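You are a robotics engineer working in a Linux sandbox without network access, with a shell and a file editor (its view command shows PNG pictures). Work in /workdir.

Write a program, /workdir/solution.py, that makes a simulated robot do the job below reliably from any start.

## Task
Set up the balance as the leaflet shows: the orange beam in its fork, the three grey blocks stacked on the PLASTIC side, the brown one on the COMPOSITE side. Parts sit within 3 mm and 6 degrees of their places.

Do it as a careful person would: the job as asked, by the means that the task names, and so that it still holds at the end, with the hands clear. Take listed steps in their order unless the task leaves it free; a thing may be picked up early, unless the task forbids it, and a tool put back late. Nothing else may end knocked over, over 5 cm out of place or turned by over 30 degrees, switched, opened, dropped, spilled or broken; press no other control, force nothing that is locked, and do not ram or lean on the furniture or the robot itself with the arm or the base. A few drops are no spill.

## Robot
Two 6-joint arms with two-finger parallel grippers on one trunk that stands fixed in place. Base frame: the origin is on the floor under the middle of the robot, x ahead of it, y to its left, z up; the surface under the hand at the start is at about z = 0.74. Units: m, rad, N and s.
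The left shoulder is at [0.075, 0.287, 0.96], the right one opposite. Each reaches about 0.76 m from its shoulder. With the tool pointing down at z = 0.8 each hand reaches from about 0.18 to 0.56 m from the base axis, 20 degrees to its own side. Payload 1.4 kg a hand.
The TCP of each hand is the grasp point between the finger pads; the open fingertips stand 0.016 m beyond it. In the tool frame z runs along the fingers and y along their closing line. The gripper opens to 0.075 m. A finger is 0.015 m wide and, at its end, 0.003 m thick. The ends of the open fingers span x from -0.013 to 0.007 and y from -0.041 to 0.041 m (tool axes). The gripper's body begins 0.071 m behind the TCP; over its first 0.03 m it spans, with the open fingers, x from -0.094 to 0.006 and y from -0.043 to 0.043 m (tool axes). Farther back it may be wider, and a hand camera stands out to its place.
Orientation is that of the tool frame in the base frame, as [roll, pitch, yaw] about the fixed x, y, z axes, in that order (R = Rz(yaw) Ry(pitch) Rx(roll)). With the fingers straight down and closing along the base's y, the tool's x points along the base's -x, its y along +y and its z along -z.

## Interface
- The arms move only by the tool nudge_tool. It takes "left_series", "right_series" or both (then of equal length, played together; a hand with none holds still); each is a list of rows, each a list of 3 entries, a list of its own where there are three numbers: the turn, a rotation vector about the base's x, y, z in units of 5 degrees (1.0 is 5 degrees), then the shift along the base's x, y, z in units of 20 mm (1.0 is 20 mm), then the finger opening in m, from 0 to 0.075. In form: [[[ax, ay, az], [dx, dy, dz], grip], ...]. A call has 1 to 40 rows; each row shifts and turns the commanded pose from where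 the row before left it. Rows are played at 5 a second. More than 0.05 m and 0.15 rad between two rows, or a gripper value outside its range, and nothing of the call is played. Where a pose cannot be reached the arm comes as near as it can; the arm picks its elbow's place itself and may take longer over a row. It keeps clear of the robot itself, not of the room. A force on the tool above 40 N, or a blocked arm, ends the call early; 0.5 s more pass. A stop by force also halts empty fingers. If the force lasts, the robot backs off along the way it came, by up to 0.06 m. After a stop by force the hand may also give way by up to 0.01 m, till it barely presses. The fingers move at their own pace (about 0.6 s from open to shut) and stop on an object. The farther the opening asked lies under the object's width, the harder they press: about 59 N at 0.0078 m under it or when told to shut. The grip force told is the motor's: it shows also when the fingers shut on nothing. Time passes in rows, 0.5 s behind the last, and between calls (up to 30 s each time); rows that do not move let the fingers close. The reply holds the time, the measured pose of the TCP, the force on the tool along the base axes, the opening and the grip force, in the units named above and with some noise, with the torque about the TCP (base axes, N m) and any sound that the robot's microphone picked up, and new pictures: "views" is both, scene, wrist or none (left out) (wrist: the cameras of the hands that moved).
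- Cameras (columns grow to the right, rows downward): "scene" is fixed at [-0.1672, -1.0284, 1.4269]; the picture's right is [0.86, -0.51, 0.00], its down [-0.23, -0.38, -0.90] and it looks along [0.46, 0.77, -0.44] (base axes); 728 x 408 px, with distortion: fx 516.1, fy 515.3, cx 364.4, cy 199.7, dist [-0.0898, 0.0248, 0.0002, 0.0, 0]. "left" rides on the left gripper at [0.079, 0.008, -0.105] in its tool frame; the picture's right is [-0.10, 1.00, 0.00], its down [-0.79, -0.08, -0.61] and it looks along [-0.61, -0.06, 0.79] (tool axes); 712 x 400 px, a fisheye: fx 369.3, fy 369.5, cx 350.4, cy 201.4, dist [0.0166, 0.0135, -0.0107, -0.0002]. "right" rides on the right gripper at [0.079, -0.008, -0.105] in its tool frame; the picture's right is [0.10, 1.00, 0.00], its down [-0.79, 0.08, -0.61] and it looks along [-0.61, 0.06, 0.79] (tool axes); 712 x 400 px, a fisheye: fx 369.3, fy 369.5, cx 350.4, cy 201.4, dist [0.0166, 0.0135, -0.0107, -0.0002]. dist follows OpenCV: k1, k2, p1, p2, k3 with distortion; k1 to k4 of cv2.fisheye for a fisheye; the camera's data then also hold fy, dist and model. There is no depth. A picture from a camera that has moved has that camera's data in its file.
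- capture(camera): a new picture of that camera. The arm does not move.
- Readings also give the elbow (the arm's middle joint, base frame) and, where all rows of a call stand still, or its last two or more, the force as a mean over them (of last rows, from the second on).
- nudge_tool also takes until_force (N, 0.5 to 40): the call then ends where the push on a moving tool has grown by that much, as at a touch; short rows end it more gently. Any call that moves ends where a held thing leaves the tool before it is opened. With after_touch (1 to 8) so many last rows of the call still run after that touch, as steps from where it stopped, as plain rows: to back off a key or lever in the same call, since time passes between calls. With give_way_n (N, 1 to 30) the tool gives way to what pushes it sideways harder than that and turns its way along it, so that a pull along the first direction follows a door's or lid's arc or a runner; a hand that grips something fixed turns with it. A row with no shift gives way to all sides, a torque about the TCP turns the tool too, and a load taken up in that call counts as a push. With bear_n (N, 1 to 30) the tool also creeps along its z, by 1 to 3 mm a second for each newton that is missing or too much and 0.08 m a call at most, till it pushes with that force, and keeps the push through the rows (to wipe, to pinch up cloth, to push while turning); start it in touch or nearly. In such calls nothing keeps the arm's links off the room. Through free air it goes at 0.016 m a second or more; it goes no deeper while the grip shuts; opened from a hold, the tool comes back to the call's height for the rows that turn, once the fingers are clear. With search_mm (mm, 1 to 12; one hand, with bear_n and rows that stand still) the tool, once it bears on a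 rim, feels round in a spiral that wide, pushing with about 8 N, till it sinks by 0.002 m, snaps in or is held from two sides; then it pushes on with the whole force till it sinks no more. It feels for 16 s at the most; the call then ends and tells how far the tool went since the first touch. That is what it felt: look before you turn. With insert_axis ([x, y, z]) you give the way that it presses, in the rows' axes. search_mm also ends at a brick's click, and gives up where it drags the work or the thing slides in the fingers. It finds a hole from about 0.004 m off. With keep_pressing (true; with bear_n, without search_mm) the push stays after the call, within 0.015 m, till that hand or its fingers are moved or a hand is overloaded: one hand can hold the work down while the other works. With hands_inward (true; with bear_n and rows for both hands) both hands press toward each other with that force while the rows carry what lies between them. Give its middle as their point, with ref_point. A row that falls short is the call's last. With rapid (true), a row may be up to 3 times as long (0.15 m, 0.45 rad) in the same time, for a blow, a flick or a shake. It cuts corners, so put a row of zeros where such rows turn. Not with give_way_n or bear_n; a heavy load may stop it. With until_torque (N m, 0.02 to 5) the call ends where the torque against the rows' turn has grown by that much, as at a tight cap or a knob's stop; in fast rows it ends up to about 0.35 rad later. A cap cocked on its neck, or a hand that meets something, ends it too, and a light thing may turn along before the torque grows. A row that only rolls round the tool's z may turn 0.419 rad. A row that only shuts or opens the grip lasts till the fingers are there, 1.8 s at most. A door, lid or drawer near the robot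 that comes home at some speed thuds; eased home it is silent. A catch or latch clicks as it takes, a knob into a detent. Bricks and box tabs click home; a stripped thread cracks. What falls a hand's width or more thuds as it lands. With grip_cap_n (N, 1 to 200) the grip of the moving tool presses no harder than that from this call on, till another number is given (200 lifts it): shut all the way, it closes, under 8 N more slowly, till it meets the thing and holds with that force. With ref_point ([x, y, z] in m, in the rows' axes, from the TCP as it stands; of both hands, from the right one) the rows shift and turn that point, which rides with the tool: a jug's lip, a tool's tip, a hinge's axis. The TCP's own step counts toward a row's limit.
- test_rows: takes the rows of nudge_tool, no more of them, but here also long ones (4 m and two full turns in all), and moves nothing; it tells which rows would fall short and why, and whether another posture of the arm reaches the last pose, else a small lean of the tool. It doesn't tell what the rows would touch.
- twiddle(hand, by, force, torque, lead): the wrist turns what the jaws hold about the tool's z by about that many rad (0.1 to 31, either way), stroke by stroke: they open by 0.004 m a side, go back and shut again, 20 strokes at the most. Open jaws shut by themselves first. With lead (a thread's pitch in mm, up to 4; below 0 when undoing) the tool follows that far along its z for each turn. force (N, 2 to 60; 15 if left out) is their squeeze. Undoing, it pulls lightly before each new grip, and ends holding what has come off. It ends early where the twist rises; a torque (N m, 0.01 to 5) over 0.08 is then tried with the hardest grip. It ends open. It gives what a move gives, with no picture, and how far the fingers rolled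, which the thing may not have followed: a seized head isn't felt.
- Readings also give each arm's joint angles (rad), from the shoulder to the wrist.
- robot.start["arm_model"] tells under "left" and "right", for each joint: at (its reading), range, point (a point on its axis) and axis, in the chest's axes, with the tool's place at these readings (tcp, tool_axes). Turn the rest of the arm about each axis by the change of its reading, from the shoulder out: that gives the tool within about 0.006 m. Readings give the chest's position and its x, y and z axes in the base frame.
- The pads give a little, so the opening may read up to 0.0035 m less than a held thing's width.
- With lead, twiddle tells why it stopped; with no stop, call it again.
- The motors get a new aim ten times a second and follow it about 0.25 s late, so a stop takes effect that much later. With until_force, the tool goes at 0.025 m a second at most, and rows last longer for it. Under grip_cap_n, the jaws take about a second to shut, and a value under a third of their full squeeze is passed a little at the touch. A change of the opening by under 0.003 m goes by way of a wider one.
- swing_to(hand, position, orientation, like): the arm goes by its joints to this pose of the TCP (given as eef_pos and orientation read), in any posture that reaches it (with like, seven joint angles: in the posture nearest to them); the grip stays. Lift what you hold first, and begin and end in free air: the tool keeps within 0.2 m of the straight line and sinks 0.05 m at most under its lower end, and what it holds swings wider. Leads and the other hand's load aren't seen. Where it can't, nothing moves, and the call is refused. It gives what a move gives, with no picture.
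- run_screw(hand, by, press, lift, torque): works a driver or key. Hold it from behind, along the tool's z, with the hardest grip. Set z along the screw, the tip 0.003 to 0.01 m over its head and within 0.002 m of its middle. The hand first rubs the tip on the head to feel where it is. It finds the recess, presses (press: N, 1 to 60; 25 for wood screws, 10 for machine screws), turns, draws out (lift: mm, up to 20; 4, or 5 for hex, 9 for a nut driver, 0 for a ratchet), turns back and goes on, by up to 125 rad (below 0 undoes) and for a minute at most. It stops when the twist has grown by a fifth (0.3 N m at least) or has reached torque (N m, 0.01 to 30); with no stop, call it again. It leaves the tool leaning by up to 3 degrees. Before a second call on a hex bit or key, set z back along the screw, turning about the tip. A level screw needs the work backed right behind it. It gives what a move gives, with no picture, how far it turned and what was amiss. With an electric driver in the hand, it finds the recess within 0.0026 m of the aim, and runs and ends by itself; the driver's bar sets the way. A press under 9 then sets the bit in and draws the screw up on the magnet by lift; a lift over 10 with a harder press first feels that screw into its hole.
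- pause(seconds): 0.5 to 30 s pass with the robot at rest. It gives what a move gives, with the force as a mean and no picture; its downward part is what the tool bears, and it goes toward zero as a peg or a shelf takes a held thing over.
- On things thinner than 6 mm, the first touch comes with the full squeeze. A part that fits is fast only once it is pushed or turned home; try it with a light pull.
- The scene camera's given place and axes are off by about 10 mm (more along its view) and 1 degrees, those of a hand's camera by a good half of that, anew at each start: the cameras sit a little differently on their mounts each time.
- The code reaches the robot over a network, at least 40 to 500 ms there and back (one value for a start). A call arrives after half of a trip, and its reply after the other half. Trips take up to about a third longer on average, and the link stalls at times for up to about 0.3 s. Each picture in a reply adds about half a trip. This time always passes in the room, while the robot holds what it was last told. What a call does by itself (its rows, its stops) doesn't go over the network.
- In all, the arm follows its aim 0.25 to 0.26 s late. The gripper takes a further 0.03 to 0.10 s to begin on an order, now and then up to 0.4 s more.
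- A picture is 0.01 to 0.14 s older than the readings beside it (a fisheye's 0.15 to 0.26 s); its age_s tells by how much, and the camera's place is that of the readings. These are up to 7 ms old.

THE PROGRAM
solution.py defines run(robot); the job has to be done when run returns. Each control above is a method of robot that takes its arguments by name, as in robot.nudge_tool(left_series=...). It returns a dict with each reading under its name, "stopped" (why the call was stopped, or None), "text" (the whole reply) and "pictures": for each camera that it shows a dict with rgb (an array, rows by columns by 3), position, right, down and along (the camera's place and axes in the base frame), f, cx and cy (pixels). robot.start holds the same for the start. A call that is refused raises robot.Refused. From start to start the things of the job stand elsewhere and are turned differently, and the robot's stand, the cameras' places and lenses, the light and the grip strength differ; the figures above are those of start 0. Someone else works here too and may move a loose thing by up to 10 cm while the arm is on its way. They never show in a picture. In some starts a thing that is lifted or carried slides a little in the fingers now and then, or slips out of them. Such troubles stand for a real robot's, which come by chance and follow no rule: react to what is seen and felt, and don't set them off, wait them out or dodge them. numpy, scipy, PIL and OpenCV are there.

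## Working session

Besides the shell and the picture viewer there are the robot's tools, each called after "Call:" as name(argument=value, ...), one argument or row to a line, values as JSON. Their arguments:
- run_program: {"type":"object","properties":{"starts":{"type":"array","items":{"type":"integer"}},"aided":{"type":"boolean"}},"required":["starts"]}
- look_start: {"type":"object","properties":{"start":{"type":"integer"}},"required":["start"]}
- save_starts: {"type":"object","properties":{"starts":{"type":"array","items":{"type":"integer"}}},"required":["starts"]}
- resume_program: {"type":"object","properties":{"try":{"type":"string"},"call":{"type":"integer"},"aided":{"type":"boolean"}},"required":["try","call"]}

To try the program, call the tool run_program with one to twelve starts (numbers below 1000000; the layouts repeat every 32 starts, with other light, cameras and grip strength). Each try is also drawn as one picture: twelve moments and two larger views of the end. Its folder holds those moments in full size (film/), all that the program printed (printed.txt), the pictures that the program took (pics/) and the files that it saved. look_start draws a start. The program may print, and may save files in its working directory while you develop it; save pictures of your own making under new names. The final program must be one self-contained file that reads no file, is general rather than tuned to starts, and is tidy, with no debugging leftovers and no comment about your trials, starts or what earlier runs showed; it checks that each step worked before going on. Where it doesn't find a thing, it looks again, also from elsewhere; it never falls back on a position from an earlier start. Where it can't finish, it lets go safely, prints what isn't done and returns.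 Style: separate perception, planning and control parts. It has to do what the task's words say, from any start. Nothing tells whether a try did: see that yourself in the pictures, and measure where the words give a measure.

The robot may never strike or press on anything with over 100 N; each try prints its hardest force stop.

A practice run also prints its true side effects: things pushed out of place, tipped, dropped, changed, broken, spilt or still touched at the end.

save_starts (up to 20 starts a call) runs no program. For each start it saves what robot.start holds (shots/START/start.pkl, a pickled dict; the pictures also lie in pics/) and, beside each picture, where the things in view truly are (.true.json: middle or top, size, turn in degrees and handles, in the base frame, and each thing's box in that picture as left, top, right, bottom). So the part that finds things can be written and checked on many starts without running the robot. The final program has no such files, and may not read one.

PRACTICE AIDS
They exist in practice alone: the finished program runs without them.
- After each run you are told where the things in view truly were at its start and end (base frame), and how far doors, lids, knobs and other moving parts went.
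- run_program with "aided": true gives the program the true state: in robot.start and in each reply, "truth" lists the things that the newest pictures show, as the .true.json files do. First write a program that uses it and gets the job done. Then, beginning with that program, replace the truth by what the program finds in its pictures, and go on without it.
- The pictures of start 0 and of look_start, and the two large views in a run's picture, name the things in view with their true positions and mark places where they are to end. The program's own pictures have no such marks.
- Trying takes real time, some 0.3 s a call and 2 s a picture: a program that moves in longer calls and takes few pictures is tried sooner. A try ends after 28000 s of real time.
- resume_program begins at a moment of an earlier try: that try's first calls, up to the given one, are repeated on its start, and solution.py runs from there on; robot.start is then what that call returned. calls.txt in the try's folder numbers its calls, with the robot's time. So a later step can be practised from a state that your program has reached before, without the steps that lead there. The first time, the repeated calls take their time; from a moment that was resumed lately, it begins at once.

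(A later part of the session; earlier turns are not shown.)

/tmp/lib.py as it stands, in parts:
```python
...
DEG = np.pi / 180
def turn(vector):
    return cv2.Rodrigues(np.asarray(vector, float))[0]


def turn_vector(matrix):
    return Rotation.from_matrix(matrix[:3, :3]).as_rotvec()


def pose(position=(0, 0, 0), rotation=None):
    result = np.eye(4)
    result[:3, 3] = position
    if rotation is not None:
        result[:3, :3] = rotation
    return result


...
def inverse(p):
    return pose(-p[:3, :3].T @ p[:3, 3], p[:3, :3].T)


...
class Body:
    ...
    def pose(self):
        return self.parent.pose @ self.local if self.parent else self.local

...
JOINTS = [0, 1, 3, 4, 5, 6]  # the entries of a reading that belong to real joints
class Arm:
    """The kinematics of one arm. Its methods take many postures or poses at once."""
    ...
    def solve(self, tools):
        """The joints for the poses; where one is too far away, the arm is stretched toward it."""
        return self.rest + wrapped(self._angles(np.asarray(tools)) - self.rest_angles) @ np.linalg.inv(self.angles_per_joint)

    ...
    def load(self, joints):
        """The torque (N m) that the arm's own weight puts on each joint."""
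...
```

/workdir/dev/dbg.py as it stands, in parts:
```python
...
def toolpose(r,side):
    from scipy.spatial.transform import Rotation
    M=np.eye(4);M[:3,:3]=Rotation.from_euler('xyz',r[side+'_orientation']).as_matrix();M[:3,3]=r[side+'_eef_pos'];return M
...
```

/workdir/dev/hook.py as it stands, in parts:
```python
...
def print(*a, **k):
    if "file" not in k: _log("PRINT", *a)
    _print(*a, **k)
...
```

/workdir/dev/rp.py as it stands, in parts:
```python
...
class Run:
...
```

View /tmp/a.png

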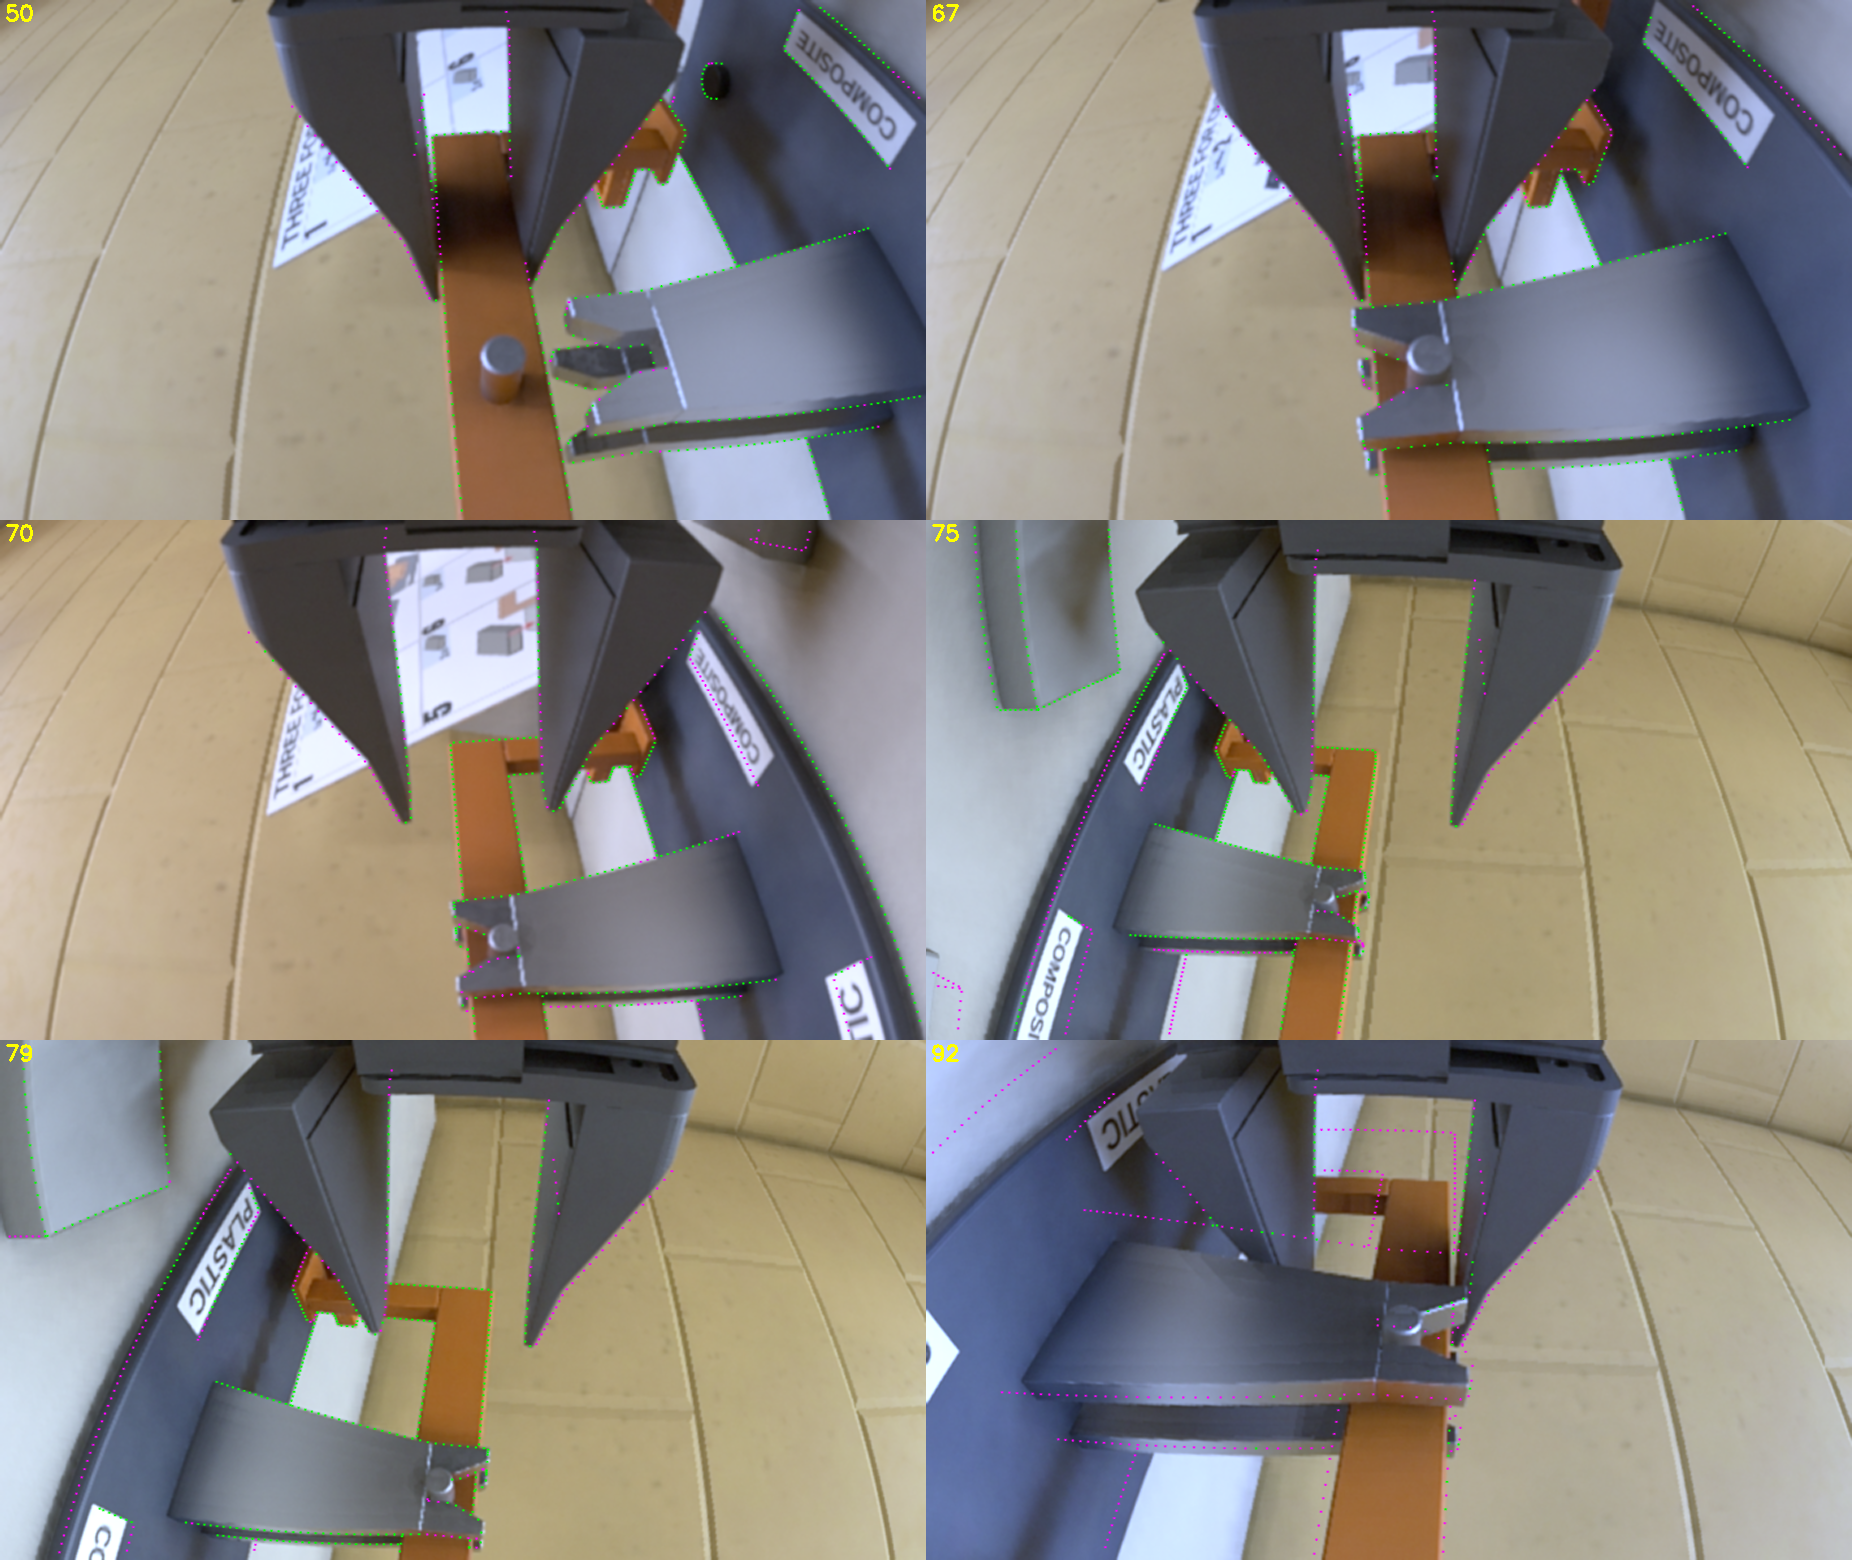

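```bash
cd /workdir; grep -v "joints allow" runs/012_start2/log.txt | cut -c1-170 | sed -n '/^  79/,/Traceback/p'; cat > dev/q1.py <<'E'
from rp import *
R=Run(sys.argv[1]);lo,hi=eval(sys.argv[2])
ev=[(n,'move',k,r) for n,k,r in R.calls]+[(o['n'],'look',o,None) for o in R.obs];last={}
for n,kind,k,r in sorted(ev,key=lambda e:e[0]):
    if kind=='move':
        side='left' if 'left_series' in k else 'right';rows=k[side+'_series'];P=toolpose(r,side)
        if lo<=n<=hi: print(n,side[0],len(rows),'cmd',np.sum([x[1] for x in rows],0)*20,np.sum([x[0] for x in rows],0)*5,'moved',(P-last.get(side,P))[:3,3]*1e3,np.degrees(turn_vector(P@inverse(last.get(side,P)))),'F',r[side+'_wrist_force'],'w',r[side+'_width'])
    else:
        side=k['side'];P=k['after']['hands'][side=='right']['reading']
        if lo<=n<=hi: print(n,'   look creep',(P-last[side])[:3,3]*1e3,np.degrees(turn_vector(P@inverse(last[side]))),'age',k['pic']['age_s'],[(t['name'][:9],t['centre'],t.get('yaw'),t.get('tilt')) for t in k['truth'] if 'beam' in t['name']])
    last[side]=P
E
python dev/q1.py 012_start0 38,50; python dev/q1.py 012_start5 41,64;  python dev/q1.py 012_start2 79,92
```

```text
  79  171.7   look r [-2.  -1.2  3.5 -0.2 -1.3 -0.1] st:0.78/266 gr:0.96/55 be:0.92/118 1.3s
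  83  177.6 settle     [ 1.2  3.1 -1.  -0.3 -0.  -0.5] aim-read [ 1.9 -0.1  4.7] 0.0s
  84  177.6   look r [ 1.9  0.2  2.   0.2 -1.8 -0.2] st:0.94/259 gr:0.79/72 be:0.96/118 1.3s
  86  181.1 settle     [ 0.   0.3  1.1  0.3 -0.3 -0.1] aim-read [0.1 0.5 6.5] 0.0s
  87  181.1   look r [-0.7 -1.2  6.4 -1.1  0.6 -0.6] st:0.75/264 gr:0.95/63 be:0.93/115 1.4s
  87  181.1 align False [ 0.1 -0.2  3.2 -0.1  0.4 -0.2] 4.1s
  91  189.5 settle     [ 8.6  9.4 17.9 -0.7 -2.4  0.2] aim-read [ -1.8  -0.1 -12. ] 0.0s
  92  189.5   look r [ 0.1  0.1  0.9 -0.2  0.  -0.2] st?:0.41/196 be?:0.50/94 1.5s
  92  189.5 Traceback (most recent call last):
38    look creep [-0.04 -0.6   0.41] [ 0.05  0.04 -0.08] age 0.168 [('orange be', [0.527, 0.43, 0.815], -164.0, 1)]
39 l 40 cmd [  -7.35 -183.95  103.64] [  0.61   5.71 -92.48] moved [   0.34 -176.6   108.29] [  0.76   5.17 -91.99] F [-3.7, 1.3, -5.1] w 0.0097
40 l 6 cmd [ -6.14 -25.91  -0.05] [  0.25   0.43 -13.81] moved [ -5.2 -25.6   3.6] [ -0.44   0.22 -13.46] F [2.7, 0.2, -1.7] w 0.0097
41    look creep [1.02 1.4  0.31] [-0.17  0.07 -0.04] age 0.188 [('orange be', [0.472, 0.162, 0.924], 91.0, 4)]
42 l 12 cmd [ 53.64 -16.83 -86.99] [-3.94 -0.19 -0.52] moved [ 47.68 -21.5  -82.81] [-3.55 -0.31 -1.41] F [-8.0, 1.2, -3.0] w 0.0097
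43 l 4 cmd [ 6.61  2.86 -4.33] [-0.55 -0.02  0.18] moved [ 7.6  3.1 -3.8] [-0.51 -0.39  0.15] F [-7.8, 1.0, -3.2] w 0.0097
44    look creep [0.89 1.46 0.24] [-0.17  0.03  0.01] age 0.178 [('orange be', [0.527, 0.14, 0.843], 89.0, 1)]
45 l 3 cmd [ 0.02 -0.52 -5.68] [0.02 0.26 0.27] moved [ 0.21 -1.16 -4.04] [0.11 0.13 0.06] F [-3.4, -0.3, -1.1] w 0.0097
46 l 2 cmd [-0.15  0.35 -1.94] [-0.03  0.2   0.24] moved [-0.4  0.  -2.4] [-0.    0.28  0.16] F [-5.7, 1.0, -2.3] w 0.0097
47    look creep [0.87 1.25 0.31] [-0.18  0.04 -0.03] age 0.168 [('orange be', [0.528, 0.14, 0.837], 90.0, 0)]
48 l 5 cmd [ -0.57  -0.59 -18.84] [0.01 0.02 0.22] moved [ 2.53 -3.25 -5.91] [-0.66 -1.38  0.27] F [6.1, -0.2, 5.5] w 0.0097
49 l 5 cmd [ -2.62   1.89 -13.28] [0.34 0.72 0.08] moved [-0.1 -0.4 -1.4] [-0.8  -0.12  0.26] F [0.2, 0.1, 7.4] w 0.0097
50 l 5 cmd [ -2.59   2.21 -12.24] [ 0.78  0.85 -0.06] moved [-0.1 -0.1 -1.1] [-0.05 -0.39 -0.  ] F [-5.7, 1.3, 9.8] w 0.0097
41    look creep [ 0.44  0.83 -0.55] [ 0.03  0.07 -0.02] age 0.184 [('orange be', [0.474, -0.057, 0.84], 90.0, 1)]
42 l 3 cmd [ 1.08 -1.01  3.37] [-0.17 -1.09  0.17] moved [ 3.16 -3.33 10.45] [-0.69 -1.78  0.34] F [7.6, -3.1, -0.9] w 0.01
43 l 3 cmd [-1.48  1.51 -5.53] [ 0.17 -0.01  0.  ] moved [-2.1  2.2 -5.6] [0.15 0.26 0.08] F [5.8, -2.3, -0.6] w 0.01
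44    look creep [ 0.66  1.11 -0.83] [ 0.06  0.1  -0.03] age 0.175 [('orange be', [0.477, -0.057, 0.845], 90.0, 1)]
45 l 3 cmd [-0.59 -1.2  -4.78] [ 0.06 -0.2  -0.02] moved [-1.06 -1.81 -2.87] [-0.04 -0.34 -0.11] F [5.7, -2.7, -0.6] w 0.01
46 l 2 cmd [ 0.22  0.16 -2.19] [ 0.08 -0.03  0.04] moved [ 0.4  0.2 -0.5] [-0.05 -0.05  0.09] F [5.1, -3.0, -0.5] w 0.01
47 l 2 cmd [-0.11  0.01 -1.83] [ 0.1  0.  -0. ] moved [ 0.1 -0.6 -0.7] [ 0.01 -0.1   0.  ] F [5.7, -2.6, -0.9] w 0.01
48 l 2 cmd [-0.19  0.46 -1.3 ] [ 0.1   0.05 -0.  ] moved [-0.4  1.  -2.8] [-0.01  0.15  0.03] F [5.7, -2.9, -1.1] w 0.01
49    look creep [ 0.54  0.88 -0.95] [ 0.07  0.02 -0.06] age 0.192 [('orange be', [0.477, -0.057, 0.837], 90.0, 1)]
50 l 5 cmd [ -0.47  -1.48 -16.26] [ 0.08 -0.05 -0.04] moved [ -0.54  -1.98 -10.15] [-0.14 -0.62  0.  ] F [3.8, -1.6, -1.6] w 0.01
51 l 3 cmd [-0.1   0.01 -6.2 ] [ 0.15  0.26 -0.04] moved [ 0.8 -0.4 -3.6] [-0.21 -0.26  0.03] F [3.1, -1.1, -2.1] w 0.01
52 l 2 cmd [-0.72  0.32 -2.74] [ 0.25  0.39 -0.06] moved [ 0.1  0.3 -0.4] [ 0.29 -0.08 -0.06] F [0.1, -0.5, -0.2] w 0.01
53 l 2 cmd [-0.78  0.08 -2.34] [ 0.11  0.43 -0.03] moved [-1.1  0.8 -0.7] [ 0.21  0.31 -0.  ] F [-0.9, 0.6, -0.3] w 0.01
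54    look creep [ 0.55  1.14 -0.59] [0.02 0.04 0.05] age 0.181 [('orange be', [0.479, -0.056, 0.822], 91.0, 2)]
55 l 2 cmd [-1.29 -2.27 -1.73] [-0.1   0.24 -0.14] moved [-1.95 -1.44 -1.81] [0.07 0.27 0.  ] F [-4.4, 3.2, -0.9] w 0.01
56 l 2 cmd [ 0.18 -1.19 -0.34] [-0.13  0.11 -0.14] moved [ 0.  -0.7 -1.3] [ 0.11  0.11 -0.06] F [-5.7, 3.1, -1.5] w 0.01
57 l 2 cmd [ 0.2  -0.67  0.66] [-0.18  0.05 -0.11] moved [ 1.1 -1.1 -0.2] [-0.   -0.   -0.11] F [-5.3, 3.3, -2.1] w 0.01
58 l 2 cmd [-0.59  0.16  0.81] [-0.18  0.05 -0.06] moved [-0.3 -0.4  0.2] [-0.11 -0.01 -0.06] F [-2.1, 1.8, -0.9] w 0.01
59    look creep [ 0.62  0.66 -0.51] [0.08 0.04 0.01] age 0.191 [('orange be', [0.478, -0.058, 0.818], 90.0, 2)]
60 l 2 cmd [-1.16 -0.35  1.38] [-0.13  0.03 -0.06] moved [-1.12 -1.56  0.81] [-0.32  0.14 -0.12] F [-1.9, 0.9, -2.2] w 0.01
61 l 2 cmd [-0.28  0.84  0.68] [ 0.03 -0.04 -0.  ] moved [0.3 0.7 0. ] [0.11 0.01 0.06] F [-0.4, -0.1, -2.0] w 0.01
62 l 2 cmd [-0.52  0.31  0.72] [-0.03 -0.05 -0.03] moved [-1.4 -0.1 -3.5] [-0.12  0.04 -0.03] F [5.1, -3.0, -1.5] w 0.01
63 l 2 cmd [0.54 0.39 3.4 ] [ 0.03 -0.07 -0.02] moved [-0.3  0.   0.2] [-0.01  0.1  -0.06] F [1.6, -0.2, -3.6] w 0.01
64    look creep [ 0.83  1.33 -1.01] [0.09 0.03 0.06] age 0.18 [('orange be', [0.475, -0.059, 0.814], 90.0, 1)]
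79    look creep [ 1.12 -0.54  0.32] [-0.07  0.05 -0.06] age 0.227 [('orange be', [0.577, -0.01, 0.807], 90.0, 0)]
80 r 3 cmd [-3.19 -2.63 -0.71] [-0.04 -0.06 -0.22] moved [-2.42 -1.46 -3.12] [-0.33  0.35  0.02] F [-1.6, 0.2, 3.1] w 0.0439
81 r 2 cmd [-1.32 -1.53  1.64] [ 0.12 -0.24 -0.23] moved [-1.1 -0.9 -0.2] [-0.   -0.06 -0.17] F [1.5, 2.4, -0.5] w 0.0439
82 r 2 cmd [-0.5  -0.85  1.79] [ 0.12 -0.21 -0.14] moved [-1.5 -2.1 -3. ] [-0.51  0.35 -0.1 ] F [1.0, 3.0, -2.8] w 0.0439
83 r 3 cmd [0.63 0.72 4.38] [ 0.37 -0.39 -0.09] moved [-0.2 -0.3  2.3] [ 0.28 -0.46 -0.13] F [0.3, 0.0, -1.0] w 0.0439
84    look creep [ 1.19 -0.43  0.34] [-0.1   0.03 -0.11] age 0.25 [('orange be', [0.577, -0.01, 0.807], 90.0, 0)]
85 r 2 cmd [-1.11  1.58  2.62] [ 0.33 -0.08 -0.17] moved [-1.69  1.03 -0.04] [ 0.1  -0.03  0.11] F [1.6, 0.0, -2.7] w 0.0439
86 r 2 cmd [0.16 0.8  2.65] [ 0.28 -0.07 -0.23] moved [1.4 1.1 3.2] [ 0.51 -0.41 -0.19] F [-1.5, -0.9, -0.9] w 0.0439
87    look creep [ 0.96 -0.47  0.21] [-0.08  0.03 -0.18] age 0.228 [('orange be', [0.577, -0.01, 0.807], 90.0, 0)]
88 r 8 cmd [51.13  1.47 -0.01] [ 0.14 -0.07  0.21] moved [38.94  3.87 13.09] [ 1.24 -1.1  -1.49] F [-11.9, -5.4, 6.1] w 0.0435
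89 r 5 cmd [ 12.2   -1.43 -12.1 ] [-0.49  0.48  1.21] moved [ 3.8  1.  -2.1] [ 0.14 -0.52 -1.24] F [-16.3, -3.0, 5.5] w 0.0435
90 r 5 cmd [ 8.4  -2.18 -9.99] [-0.55  0.78  2.45] moved [12.3  3.5 -4.5] [-0.18 -0.28  3.93] F [-12.5, -3.7, 6.0] w 0.0432
91 r 4 cmd [-2.18 -5.4  -5.48] [-0.49  1.03 -0.39] moved [ 15.4 -14.8 -15.8] [-0.77  2.39  1.6 ] F [1.1, 0.1, 0.3] w 0.0438
92    look creep [ 0.87 -0.02 -0.02] [-0.26  0.17 -0.  ] age 0.239 [('orange be', [0.592, -0.008, 0.807], 84.0, 0)]
```

```bash
cd /workdir; cat dev/plot.py; cat > dev/q2.py <<'E'
from rp import *
def moves(name):
    R=Run(name);out={'left':[],'right':[]}
    for side in out:
        arm=Arm(R.start,side);aim=toolpose(R.start,side);P=aim
        for n,k,r in R.calls:
            if side+'_series' not in k: continue
            a0,P0=aim,P;path=[]
            for t,d,g in k[side+'_series']: aim=pose(aim[:3,3]+np.array(d)*.02,turn(np.array(t)*5*DEG)@aim[:3,:3]);path.append(aim)
            P=toolpose(r,side);q=arm.solve([a0,aim,P0,P]);out[side].append(dict(n=n,a0=q[0],a1=q[1],q0=q[2],q1=q[3],tau=arm.load(q[3:])[0],w=r[side+'_width'],path=arm.solve(path),raw=np.array(r[side+'_joint angles'])[JOINTS],stopped=r['stopped']))
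            if r['stopped']: aim=P
    return out
if __name__=='__main__':
    np.set_printoptions(precision=1,suppress=True,linewidth=250,formatter={'float':lambda x:f'{x:6.1f}'})
    M=moves(sys.argv[1])[sys.argv[2]];lo,hi=eval(sys.argv[3])
    for m in M:
        if lo<=m['n']<=hi: print(m['n'],'da',(m['a1']-m['a0'])*1e3,'dq',(m['q1']-m['q0'])*1e3,'e',(m['a1']-m['q1'])*1e3)
    print(m['tau'])
E
python dev/q2.py 012_start5 left 30,86
```

```text
import numpy as np,cv2
def plot(series,w=600,h=260,title='',x=None):
    im=np.full((h,w,3),255,np.uint8);A=np.concatenate([np.ravel(s) for s in series]);lo,hi=np.nanmin(A),np.nanmax(A)+1e-9
    cols=[(255,0,0),(0,0,255),(0,150,0),(200,0,200),(0,0,0),(0,180,180)]
    Y=lambda v:int(h-10-(v-lo)/(hi-lo)*(h-30))
    if lo<0<hi: cv2.line(im,(0,Y(0)),(w,Y(0)),(200,200,200))
    for s,c in zip(series,cols):
        xs=np.arange(len(s)) if x is None else np.array(x);xs=(xs-xs.min())/(np.ptp(xs)+1e-9)
        P=np.array([(int(10+a*(w-20)),Y(v)) for a,v in zip(xs,s)])
        if x is None: cv2.polylines(im,[P],False,c,1,cv2.LINE_AA)
        for p in P: cv2.circle(im,tuple(int(a) for a in p),2,c,-1)
    cv2.putText(im,f'{title} [{lo:.1f},{hi:.1f}]',(5,14),0,0.5,(0,0,0),1);return im
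30 da [ 501.6  152.8 -666.4  710.1 -345.5 -723.9] dq [ 497.8  126.5 -668.3  700.3 -322.4 -718.2] e [   3.5   -1.3  -18.8   -8.0  -23.3   -8.0]
31 da [ 117.1  134.3 -213.9  142.8  -56.3 -168.5] dq [ 115.1  127.9 -202.6  132.8  -56.3 -169.0] e [   5.6    5.1  -30.0    1.9  -23.3   -7.5]
33 da [  18.5  176.7   35.2 -231.9   -9.5   13.0] dq [  21.8  183.1    7.5 -205.4   -6.8    3.7] e [   2.3   -1.2   -2.4  -24.6  -26.0    1.8]
34 da [  -4.8    4.7   11.3  -20.1   -7.7   -2.5] dq [  -3.1    5.7    1.1  -20.1   -4.0   -0.8] e [   0.6   -2.2    7.7  -24.5  -29.6    0.1]
35 da [  -2.8   -3.7   18.2  -12.1   -5.5   -1.7] dq [  -1.9    2.1   16.8  -10.7  -13.0    0.2] e [  -0.3   -7.9    9.1  -26.0  -22.2   -1.7]
37 da [  -0.7  -17.7    5.0    9.8    3.8    2.5] dq [  -0.2   -0.5   -1.1    6.6    1.4   -1.3] e [  -0.8  -25.2   15.2  -22.7  -19.7    2.0]
38 da [  -1.8  -15.1    3.8    7.1    3.3    1.8] dq [  -0.6   -2.8   10.8   -4.1    0.7    3.1] e [  -2.1  -37.5    8.2  -11.6  -17.1    0.6]
39 da [  -1.3  -11.4   -9.3   14.4    3.0    0.4] dq [  -0.8   -8.4    3.6   14.0   -0.7   -0.0] e [  -2.6  -40.5   -4.7  -11.2  -13.4    1.1]
40 da [  -0.8   -2.0  -15.5    6.6    3.4    0.5] dq [  -1.0   -3.4   -6.8    7.5    0.9   -1.5] e [  -2.4  -39.2  -13.4  -12.1  -10.9    3.1]
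42 da [   3.4  -15.1   16.0  -20.2    9.3    3.5] dq [   2.8  -20.6    2.1  -15.7    8.3    6.7] e [  -1.9  -33.7    0.5  -16.6   -9.9   -0.1]
43 da [  -0.2   -6.8   32.8  -24.0    2.3   -1.2] dq [  -1.6   -6.3   32.2  -20.6   -0.2   -0.0] e [  -0.5  -34.2    1.1  -20.0   -7.4   -1.3]
45 da [   3.7   -0.5   20.3  -23.1    3.8    2.3] dq [   2.4   -1.2   17.2  -19.0    2.4   -1.0] e [   0.8  -33.5    4.2  -24.1   -6.1    2.1]
46 da [   0.0    1.6    5.7   -7.0    1.6    0.1] dq [  -0.8   -0.4    3.0   -4.2   -0.0    0.8] e [   1.6  -31.5    6.9  -26.9   -4.5    1.4]
47 da [   0.6    1.4    4.4   -4.8    1.6   -0.0] dq [   1.3    0.6    1.9   -4.3    1.4    1.0] e [   0.9  -30.8    9.4  -27.4   -4.2    0.4]
48 da [  -0.3    0.6    3.6   -2.2    0.8   -0.7] dq [  -1.8   -0.1   11.1   -8.6   -1.9   -0.8] e [   2.5  -30.1    1.9  -21.1   -1.5    0.5]
50 da [   3.7   11.6   45.0  -57.5    2.6    2.3] dq [   3.5    0.7   44.8  -55.4    5.1    0.9] e [   2.7  -19.2    2.1  -23.2   -4.0    1.9]
51 da [  -0.0    9.8    6.7  -11.0   -0.5   -0.6] dq [  -0.4    1.0   14.1  -21.2   -0.6    0.4] e [   3.0  -10.4   -5.4  -12.9   -4.0    0.8]
52 da [   0.2    7.1   -3.4    4.8   -0.2   -0.8] dq [   1.0    1.8   -2.7    3.2    4.8   -1.9] e [   2.1   -5.1   -6.1  -11.3   -8.9    1.8]
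53 da [  -0.2    6.3   -2.9    3.9   -2.5    0.4] dq [  -0.1    1.1   -0.7    6.2    0.1   -0.2] e [   2.1   -0.0   -8.4  -13.6  -11.5    2.4]
55 da [   4.0    4.8   -1.5   -1.9   -2.9    3.0] dq [   1.6    2.4    4.6   -2.9   -0.5    3.2] e [   4.5    2.4  -14.5  -12.5  -13.9    2.2]
56 da [   0.7    4.8   -6.7    2.5   -3.4   -0.6] dq [   1.4    5.5   -5.1    2.0    0.7    0.2] e [   3.9    1.7  -16.1  -12.0  -17.9    1.4]
57 da [  -0.3    1.5   -4.6    2.6   -3.8   -1.0] dq [   0.6    7.4  -12.3    5.5   -0.5   -1.4] e [   3.0   -4.3   -8.4  -14.8  -21.3    1.8]
58 da [  -0.8   -3.9    4.3   -1.1   -3.6   -0.5] dq [   0.4   -1.4    2.1   -1.9   -1.7   -0.0] e [   1.8   -6.8   -6.2  -14.0  -23.2    1.3]
60 da [   1.1   -5.4    4.5   -0.3   -2.1    0.8] dq [   0.2    0.9   -2.1    1.6   -5.6    0.1] e [   2.6  -13.1    0.4  -15.8  -19.7    2.0]
61 da [  -0.9   -3.9    4.0    0.1    0.4   -1.3] dq [  -1.0    0.5   -1.4    2.3    1.5   -0.5] e [   2.7  -17.5    5.8  -18.1  -20.8    1.3]
62 da [   0.0   -4.1    4.5   -1.2   -0.2   -0.5] dq [   1.0   -2.3   18.7  -17.4   -1.8    1.2] e [   1.7  -19.3   -8.4   -1.9  -19.1   -0.5]
63 da [  -0.9   -2.1  -10.0   12.2    0.6   -1.7] dq [  -0.1    0.3   -1.6    2.9   -1.3   -0.7] e [   0.9  -21.8  -16.9    7.4  -17.2   -1.4]
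65 da [   0.2   -2.3   -2.7    0.6   -5.3   -1.8] dq [  -0.2    0.0   -4.8    9.0   -0.6   -0.2] e [   1.3  -24.1  -14.7   -1.1  -21.9   -3.1]
66 da [  -1.9    0.1   -0.6   -4.4   -5.1   -3.7] dq [   0.0   -0.3   -4.2    4.0    0.4   -2.4] e [  -0.6  -23.6  -11.1   -9.5  -27.4   -4.4]
67 da [  -1.9    0.1    3.1   -7.9   -5.3   -2.5] dq [  -1.5   -1.3    2.9   -4.7   -2.9   -0.0] e [  -1.0  -22.3  -10.9  -12.7  -29.9   -6.9]
69 da [  -0.4    2.7   16.4  -23.7    2.8    1.1] dq [  -0.2    0.6    4.7  -16.0   -0.9   -0.9] e [  -1.3  -20.1    0.8  -20.5  -26.2   -4.9]
70 da [  -2.7    0.9   18.4  -16.5    2.2   -1.2] dq [  -2.6    0.8   21.8  -18.4   -0.6   -0.5] e [  -1.4  -20.0   -2.5  -18.6  -23.4   -5.6]
71 da [  -0.7    1.0   -1.7    1.1    2.7   -0.2] dq [  -0.5    0.1    0.3   -0.1   -0.2   -0.5] e [  -1.6  -19.1   -4.5  -17.3  -20.6   -5.3]
72 da [  -0.4    0.9   -1.9    1.2    2.9    0.1] dq [   0.1   -0.4    0.7   -0.3    0.0    0.1] e [  -2.1  -17.8   -7.0  -15.7  -17.7   -5.3]
74 da [  -1.2    2.7    5.8  -14.1   -3.5    6.3] dq [  -0.7    0.8   -1.1   -1.0   -0.3    1.6] e [  -2.6  -15.9   -0.2  -28.8  -21.0   -0.6]
75 da [  -2.1    3.9    5.9  -13.2   -3.5    3.9] dq [  -1.0   -0.5    4.9  -17.3    0.8    1.1] e [  -3.7  -11.5    0.9  -24.7  -25.2    2.2]
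76 da [  -1.3    0.9    9.0   -7.1   -3.8    3.7] dq [  -2.2    1.5    9.7  -12.3   -4.4    0.3] e [  -2.7  -12.0    0.2  -19.5  -24.5    5.5]
77 da [   0.0   -0.3    2.4    1.3   -1.5    3.6] dq [   0.2   -0.1    1.8    0.6   -0.4    0.9] e [  -2.9  -12.2    0.9  -18.9  -25.6    8.2]
79 da [   2.1   -0.2   -4.7   10.3   -1.1   -1.7] dq [   0.7    0.0   -0.0    0.1   -0.1    1.4] e [  -1.5  -12.5   -3.7   -8.7  -26.6    5.1]
80 da [   0.1    0.6   -4.3   10.4   -1.3   -4.5] dq [  -0.8   -0.4   -1.0    6.5   -2.8   -1.1] e [  -0.5  -11.6   -7.0   -4.8  -25.2    1.8]
81 da [   0.5    2.2   -6.1    8.1    0.1   -4.0] dq [   3.7   -1.0   -7.7   11.2   -0.6    0.5] e [  -3.8   -8.4   -5.4   -7.9  -24.5   -2.7]
82 da [  -2.5    3.9   -2.4    1.8   -0.0   -5.4] dq [  -3.4    1.9   -2.1    1.5    0.3   -0.0] e [  -2.9   -6.4   -5.7   -7.5  -24.8   -8.0]
84 da [   0.0    0.0    0.0    0.0    0.0    0.0] dq [  -0.4   -0.3    0.6   -1.3   -4.5   -1.7] e [  -2.4   -6.1   -6.3   -6.2  -20.3   -6.4]
85 da [ -28.2  -62.5  -54.9  132.0   -7.4  -29.5] dq [ -25.3  -50.2  -46.4  112.1  -15.6  -23.9] e [  -5.3  -18.4  -14.8   13.8  -12.0  -12.0]
86 da [  -4.1  -10.9  -10.6   23.1    4.7   -5.8] dq [  -7.6   -9.7  -16.6   28.8   -3.0  -11.8] e [  -1.8  -19.6   -8.8    8.1   -4.3   -5.9]
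[   0.0    4.8    4.2    0.2   -0.0    0.0]
```

```bash
cd /workdir; for i in 4 5 6 7; do echo "#### ex$i"; cat dev/ex$i.py; done; cat dev/ex_common.py; ls runs/00[6-9]* | head -60 | tr '\n' ' '
```

```text
#### ex4
def run(robot):
    L=Arm(robot,'left');K=L.K;rng=np.random.default_rng(0);OUT=[]
    L.go(tool([0.40,0.2,0.92],0,35))
    G=tool([0.55,0.2,0.86],0,35);L.go(G);c=K.ik(G)[0];c0=c.copy()
    def send(qs,tag,still=1):
        rows=[]
        for q in qs: rows+=L.rows(K.fk(q))
        r=robot.nudge_tool(left_series=rows+[[[0,0,0],[0,0,0],L.grip]]*still,views='none')
        q=K.ik(pose_of(r,'left'),qs[-1])[0]
        OUT.append(dict(tag=tag,cs=np.array(qs),M=pose_of(r,'left'),q=np.array(r['left_joint angles'])[IDX],t=r['time_s'],F=r['left_wrist_force'],Mo=r['left_moment']))
        return q
    band=np.array([6,15,11,10,8,8])*1e-3
    for j in range(6):
        n=int(band[j]*1e3)+12
        for d in [1]*n+[-1]*(2*n)+[1]*n:
            c[j]+=d*1e-3;send([c],('ramp',j))
    for k in range(150):
        j=k%6 if k<120 else slice(None)
        q=send([c],('wait',k))
        c=c.copy();s=np.where(q>c0+0.02,-1,np.where(q<c0-0.02,1,rng.choice([-1,1],6)))
        c[j]=(q+s*(band+rng.uniform(-2e-3,10e-3,6)))[j]
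        send([c],('step',k))
    L.go(tool([0.40,0.2,0.92],0,35))
    pickle.dump((OUT,{k:v for k,v in robot.start.items() if k!='pictures'}),open('ex4.pkl','wb'))
#### ex5
def run(robot):
    np.set_printoptions(precision=1,suppress=True,linewidth=200)
    L=Arm(robot,'left');K=L.K;OUT=[]
    L.go(tool([0.40,0.2,0.92],0,35))
    G=tool([0.55,0.2,0.86],0,35);L.go(G)
    row=lambda z,g=0.075:[[0,0,0],[0,0,z/20],g]
    tests=[('zero',lambda s:[row(0)],{}),('tiny',lambda s:[row(s*0.002)],{}),('zero',lambda s:[row(0)],{}),('0.1',lambda s:[row(s*0.1)],{}),('0.5',lambda s:[row(s*0.5)],{}),
      ('tiny6',lambda s:[row(s*0.02)]*6,{}),('until',lambda s:[row(s*0.1)],dict(until_force=30)),('give',lambda s:[row(s*0.1)],dict(give_way_n=30)),('grip',lambda s:[row(0,0.07+0.003*s)],{}),('rapid',lambda s:[row(s*0.1)],dict(rapid=True))]
    for name,f,kw in tests:
        P=[]
        for k in range(14):
            r=robot.nudge_tool(left_series=f((-1)**k),views='none',**kw)
            M=pose_of(r,'left');P.append(np.r_[(M[:3,3]-G[:3,3])*1e3,np.array(r['left_joint angles'])[IDX]*1e3-K.ik(G)[0]*1e3,r['left_wrist_force']]);OUT.append(dict(r,name=name))
        print(name,r['time_s'],'rms step',np.diff(P,axis=0).std(0),'last',P[-1])
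    L.go(tool([0.40,0.2,0.92],0,35))
    pickle.dump((OUT,{k:v for k,v in robot.start.items() if k!='pictures'}),open('ex5.pkl','wb'))
#### ex6
def run(robot):
    L=Arm(robot,'left');K=L.K;rng=np.random.default_rng(0);OUT=[]
    which={0.2708:0,0.3077:1,0.3024:2}[round(robot.start['left_eef_pos'][0],4)]
    L.go(tool([0.40,0.2,0.92],0,35))
    G=tool([0.55,0.2,0.86],0,35);L.go(G);c=K.ik(G)[0];c0=c.copy()
    def send(qs,tag,still=1):
        rows=[]
        for q in qs: rows+=L.rows(K.fk(q))
        r=robot.nudge_tool(left_series=rows+[[[0,0,0],[0,0,0],L.grip]]*still,views='none',give_way_n=30)
        q=K.ik(pose_of(r,'left'),qs[-1])[0]
        OUT.append(dict(tag=tag,cs=np.array(qs),M=pose_of(r,'left'),q=np.array(r['left_joint angles'])[IDX],t=r['time_s'],F=r['left_wrist_force'],Mo=r['left_moment'],text=r['text']))
        return q
    band=np.array([6,15,11,10,8,8])*1e-3
    for j in (2*which,2*which+1):
        n=int(band[j]*1e3)+10
        for d in [1]*n+[-1]*(2*n)+[1]*n:
            c[j]+=d*1e-3;send([c],('ramp',j),0)
    L.go(tool([0.40,0.2,0.92],0,35))
    pickle.dump((OUT,{k:v for k,v in robot.start.items() if k!='pictures'}),open('ex6.pkl','wb'))
#### ex7
def run(robot):
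    np.set_printoptions(precision=1,suppress=True,linewidth=200)
    L=Arm(robot,'left');K=L.K;rng=np.random.default_rng(0);OUT=[]
    xs=np.array([0.2508,0.2708,0.3077,0.3024,0.2728,0.2743,0.2645,0.3213,0.2679,0.2938,0.2882,0.3084]);which=int(np.abs(xs-robot.start['left_eef_pos'][0]).argmin())
    strat='ABCDEF'[which%6];P0=np.array([[0.46,0.2,0.89],[0.60,0.17,0.88]][which//6])
    L.go(tool([0.40,0.2,0.95],0,35))
    band=np.array([3,16,10,10,6,8])*1e-3
    def send(Gs,step=0.04):
        rows=[]
        for G in Gs: rows+=L.rows(G,step)
        return pose_of(robot.nudge_tool(left_series=rows,views='none'),'left')
    def sh(G,d): return T(G[:3,:3],G[:3,3]+np.array(d)*1e-3)
    for rep in range(8):
        G=tool(P0+rng.normal(0,0.004,3),0,35);qg=K.ik(G)[0]
        send([sh(G,[0,0,40])]);M=send([sh(G,[0,0,10]),sh(G,[0,0,4]),G]);E=[]
        err=lambda M,G:np.r_[(G[:3,3]-M[:3,3])*1e3,np.degrees(logm(G[:3,:3]@M[:3,:3].T))]
        C=G.copy();I=np.zeros(6)
        for k in range(10):
            e=err(M,G);E.append(e)
            g={'A':1,'B':.6,'C':1,'D':.8,'E':.8,'F':.8}[strat]
            if strat=='C':
                eq=qg-K.ik(M,qg)[0];I+=0.3*eq*(k>0)
                C=K.fk(qg+I+band*np.clip(eq/np.array([2,2,4,8,6,10])*1e3,-1,1))
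            else: C=T(rotv(np.radians(e[3:])*0.4)@C[:3,:3],C[:3,3]+g*e[:3]*1e-3)
            if strat=='D': M=send([sh(C,[.4,.4,.4]),sh(C,[-.4,-.4,-.4]),sh(C,[.4,-.4,.4]),sh(C,[-.4,.4,-.4]),C])
            elif strat=='E': M=send([sh(C,[0,0,5]),sh(C,[0,0,-4]),sh(C,[0,0,3]),sh(C,[0,0,-2]),C])
            elif strat=='F': M=send([C],step=0.0005)
            else: M=send([C])
        E.append(err(M,G));M0=M
        for k in range(2):
            C=sh(C,[0,0,-4]);M=send([C],step=0.001 if rep%2 else 0.04);E.append(err(M,M0));M0=M
        OUT.append(E)
    OUT=np.array(OUT)
    print(strat,P0,'rms by call xyz',np.sqrt((OUT[:,:11,:3]**2).mean(0)).T.round(1).tolist())
    print('late rms',np.sqrt((OUT[:,5:11]**2).mean((0,1))).round(2).tolist(),'descent mean',OUT[:,11:,:3].mean(0).round(1).tolist(),'std',OUT[:,11:,:3].std(0).round(1).tolist())
    pickle.dump(OUT,open('ex7.pkl','wb'))
import pickle,cv2
LOG=[]
def pose_of(r,side):
    return T(Rot.from_euler('xyz',r[side+'_orientation']).as_matrix(),r[side+'_eef_pos'])
class Arm:
    def __init__(s,robot,side):
        s.robot=robot;s.side=side;s.K=Kin(robot.start,side);s.cmd=pose_of(robot.start,side);s.grip=0.075;s.r=robot.start
    def rows(s,G,step=0.04,astep=0.12):
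        dp=G[:3,3]-s.cmd[:3,3];dr=logm(G[:3,:3]@s.cmd[:3,:3].T)
        n=int(max(1,np.ceil(np.linalg.norm(dp)/step),np.ceil(np.linalg.norm(dr)/astep)))
        s.cmd=G.copy()
        return [[list(np.degrees(dr)/5/n),list(dp/0.02/n),s.grip]]*n
    def go(s,*Gs,views='none',still=1,step=0.04,**kw):
        rows=[]
        for G in Gs: rows+=s.rows(G,step)
        rows+=[[[0,0,0],[0,0,0],s.grip]]*still
        while rows:
            last=len(rows)<=40
            r=s.robot.nudge_tool(**{s.side+'_series':rows[:40]},views=views if last else 'none',**kw);rows=rows[40:]
        s.r=r;M=pose_of(r,s.side)
        print(s.side,'t',r['time_s'],'err mm',np.round((M[:3,3]-s.cmd[:3,3])*1e3,1),'deg',np.round(np.degrees(logm(M[:3,:3]@s.cmd[:3,:3].T)),1),'F',r[s.side+'_wrist_force'],'w',r[s.side+'_width'],r['stopped'])
        if views!='none': LOG.append(dict(r,cmd=s.cmd.copy(),side=s.side))
        return r
def dump(name): pickle.dump(LOG,open(name,'wb'))
runs/006_start1: calls.txt ex3.pkl film film.png pics printed.txt solution.py  runs/007_start1: calls.txt ex4.pkl film film.png pics printed.txt solution.py  runs/008_start1: calls.txt ex5.pkl film film.png pics printed.txt solution.py  runs/009_start1: calls.txt ex6.pkl film film.png pics printed.txt solution.py  runs/009_start2: calls.txt ex6.pkl film film.png pics printed.txt solution.py  runs/009_start3: calls.txt ex6.pkl film film.png pics printed.txt solution.py 
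```

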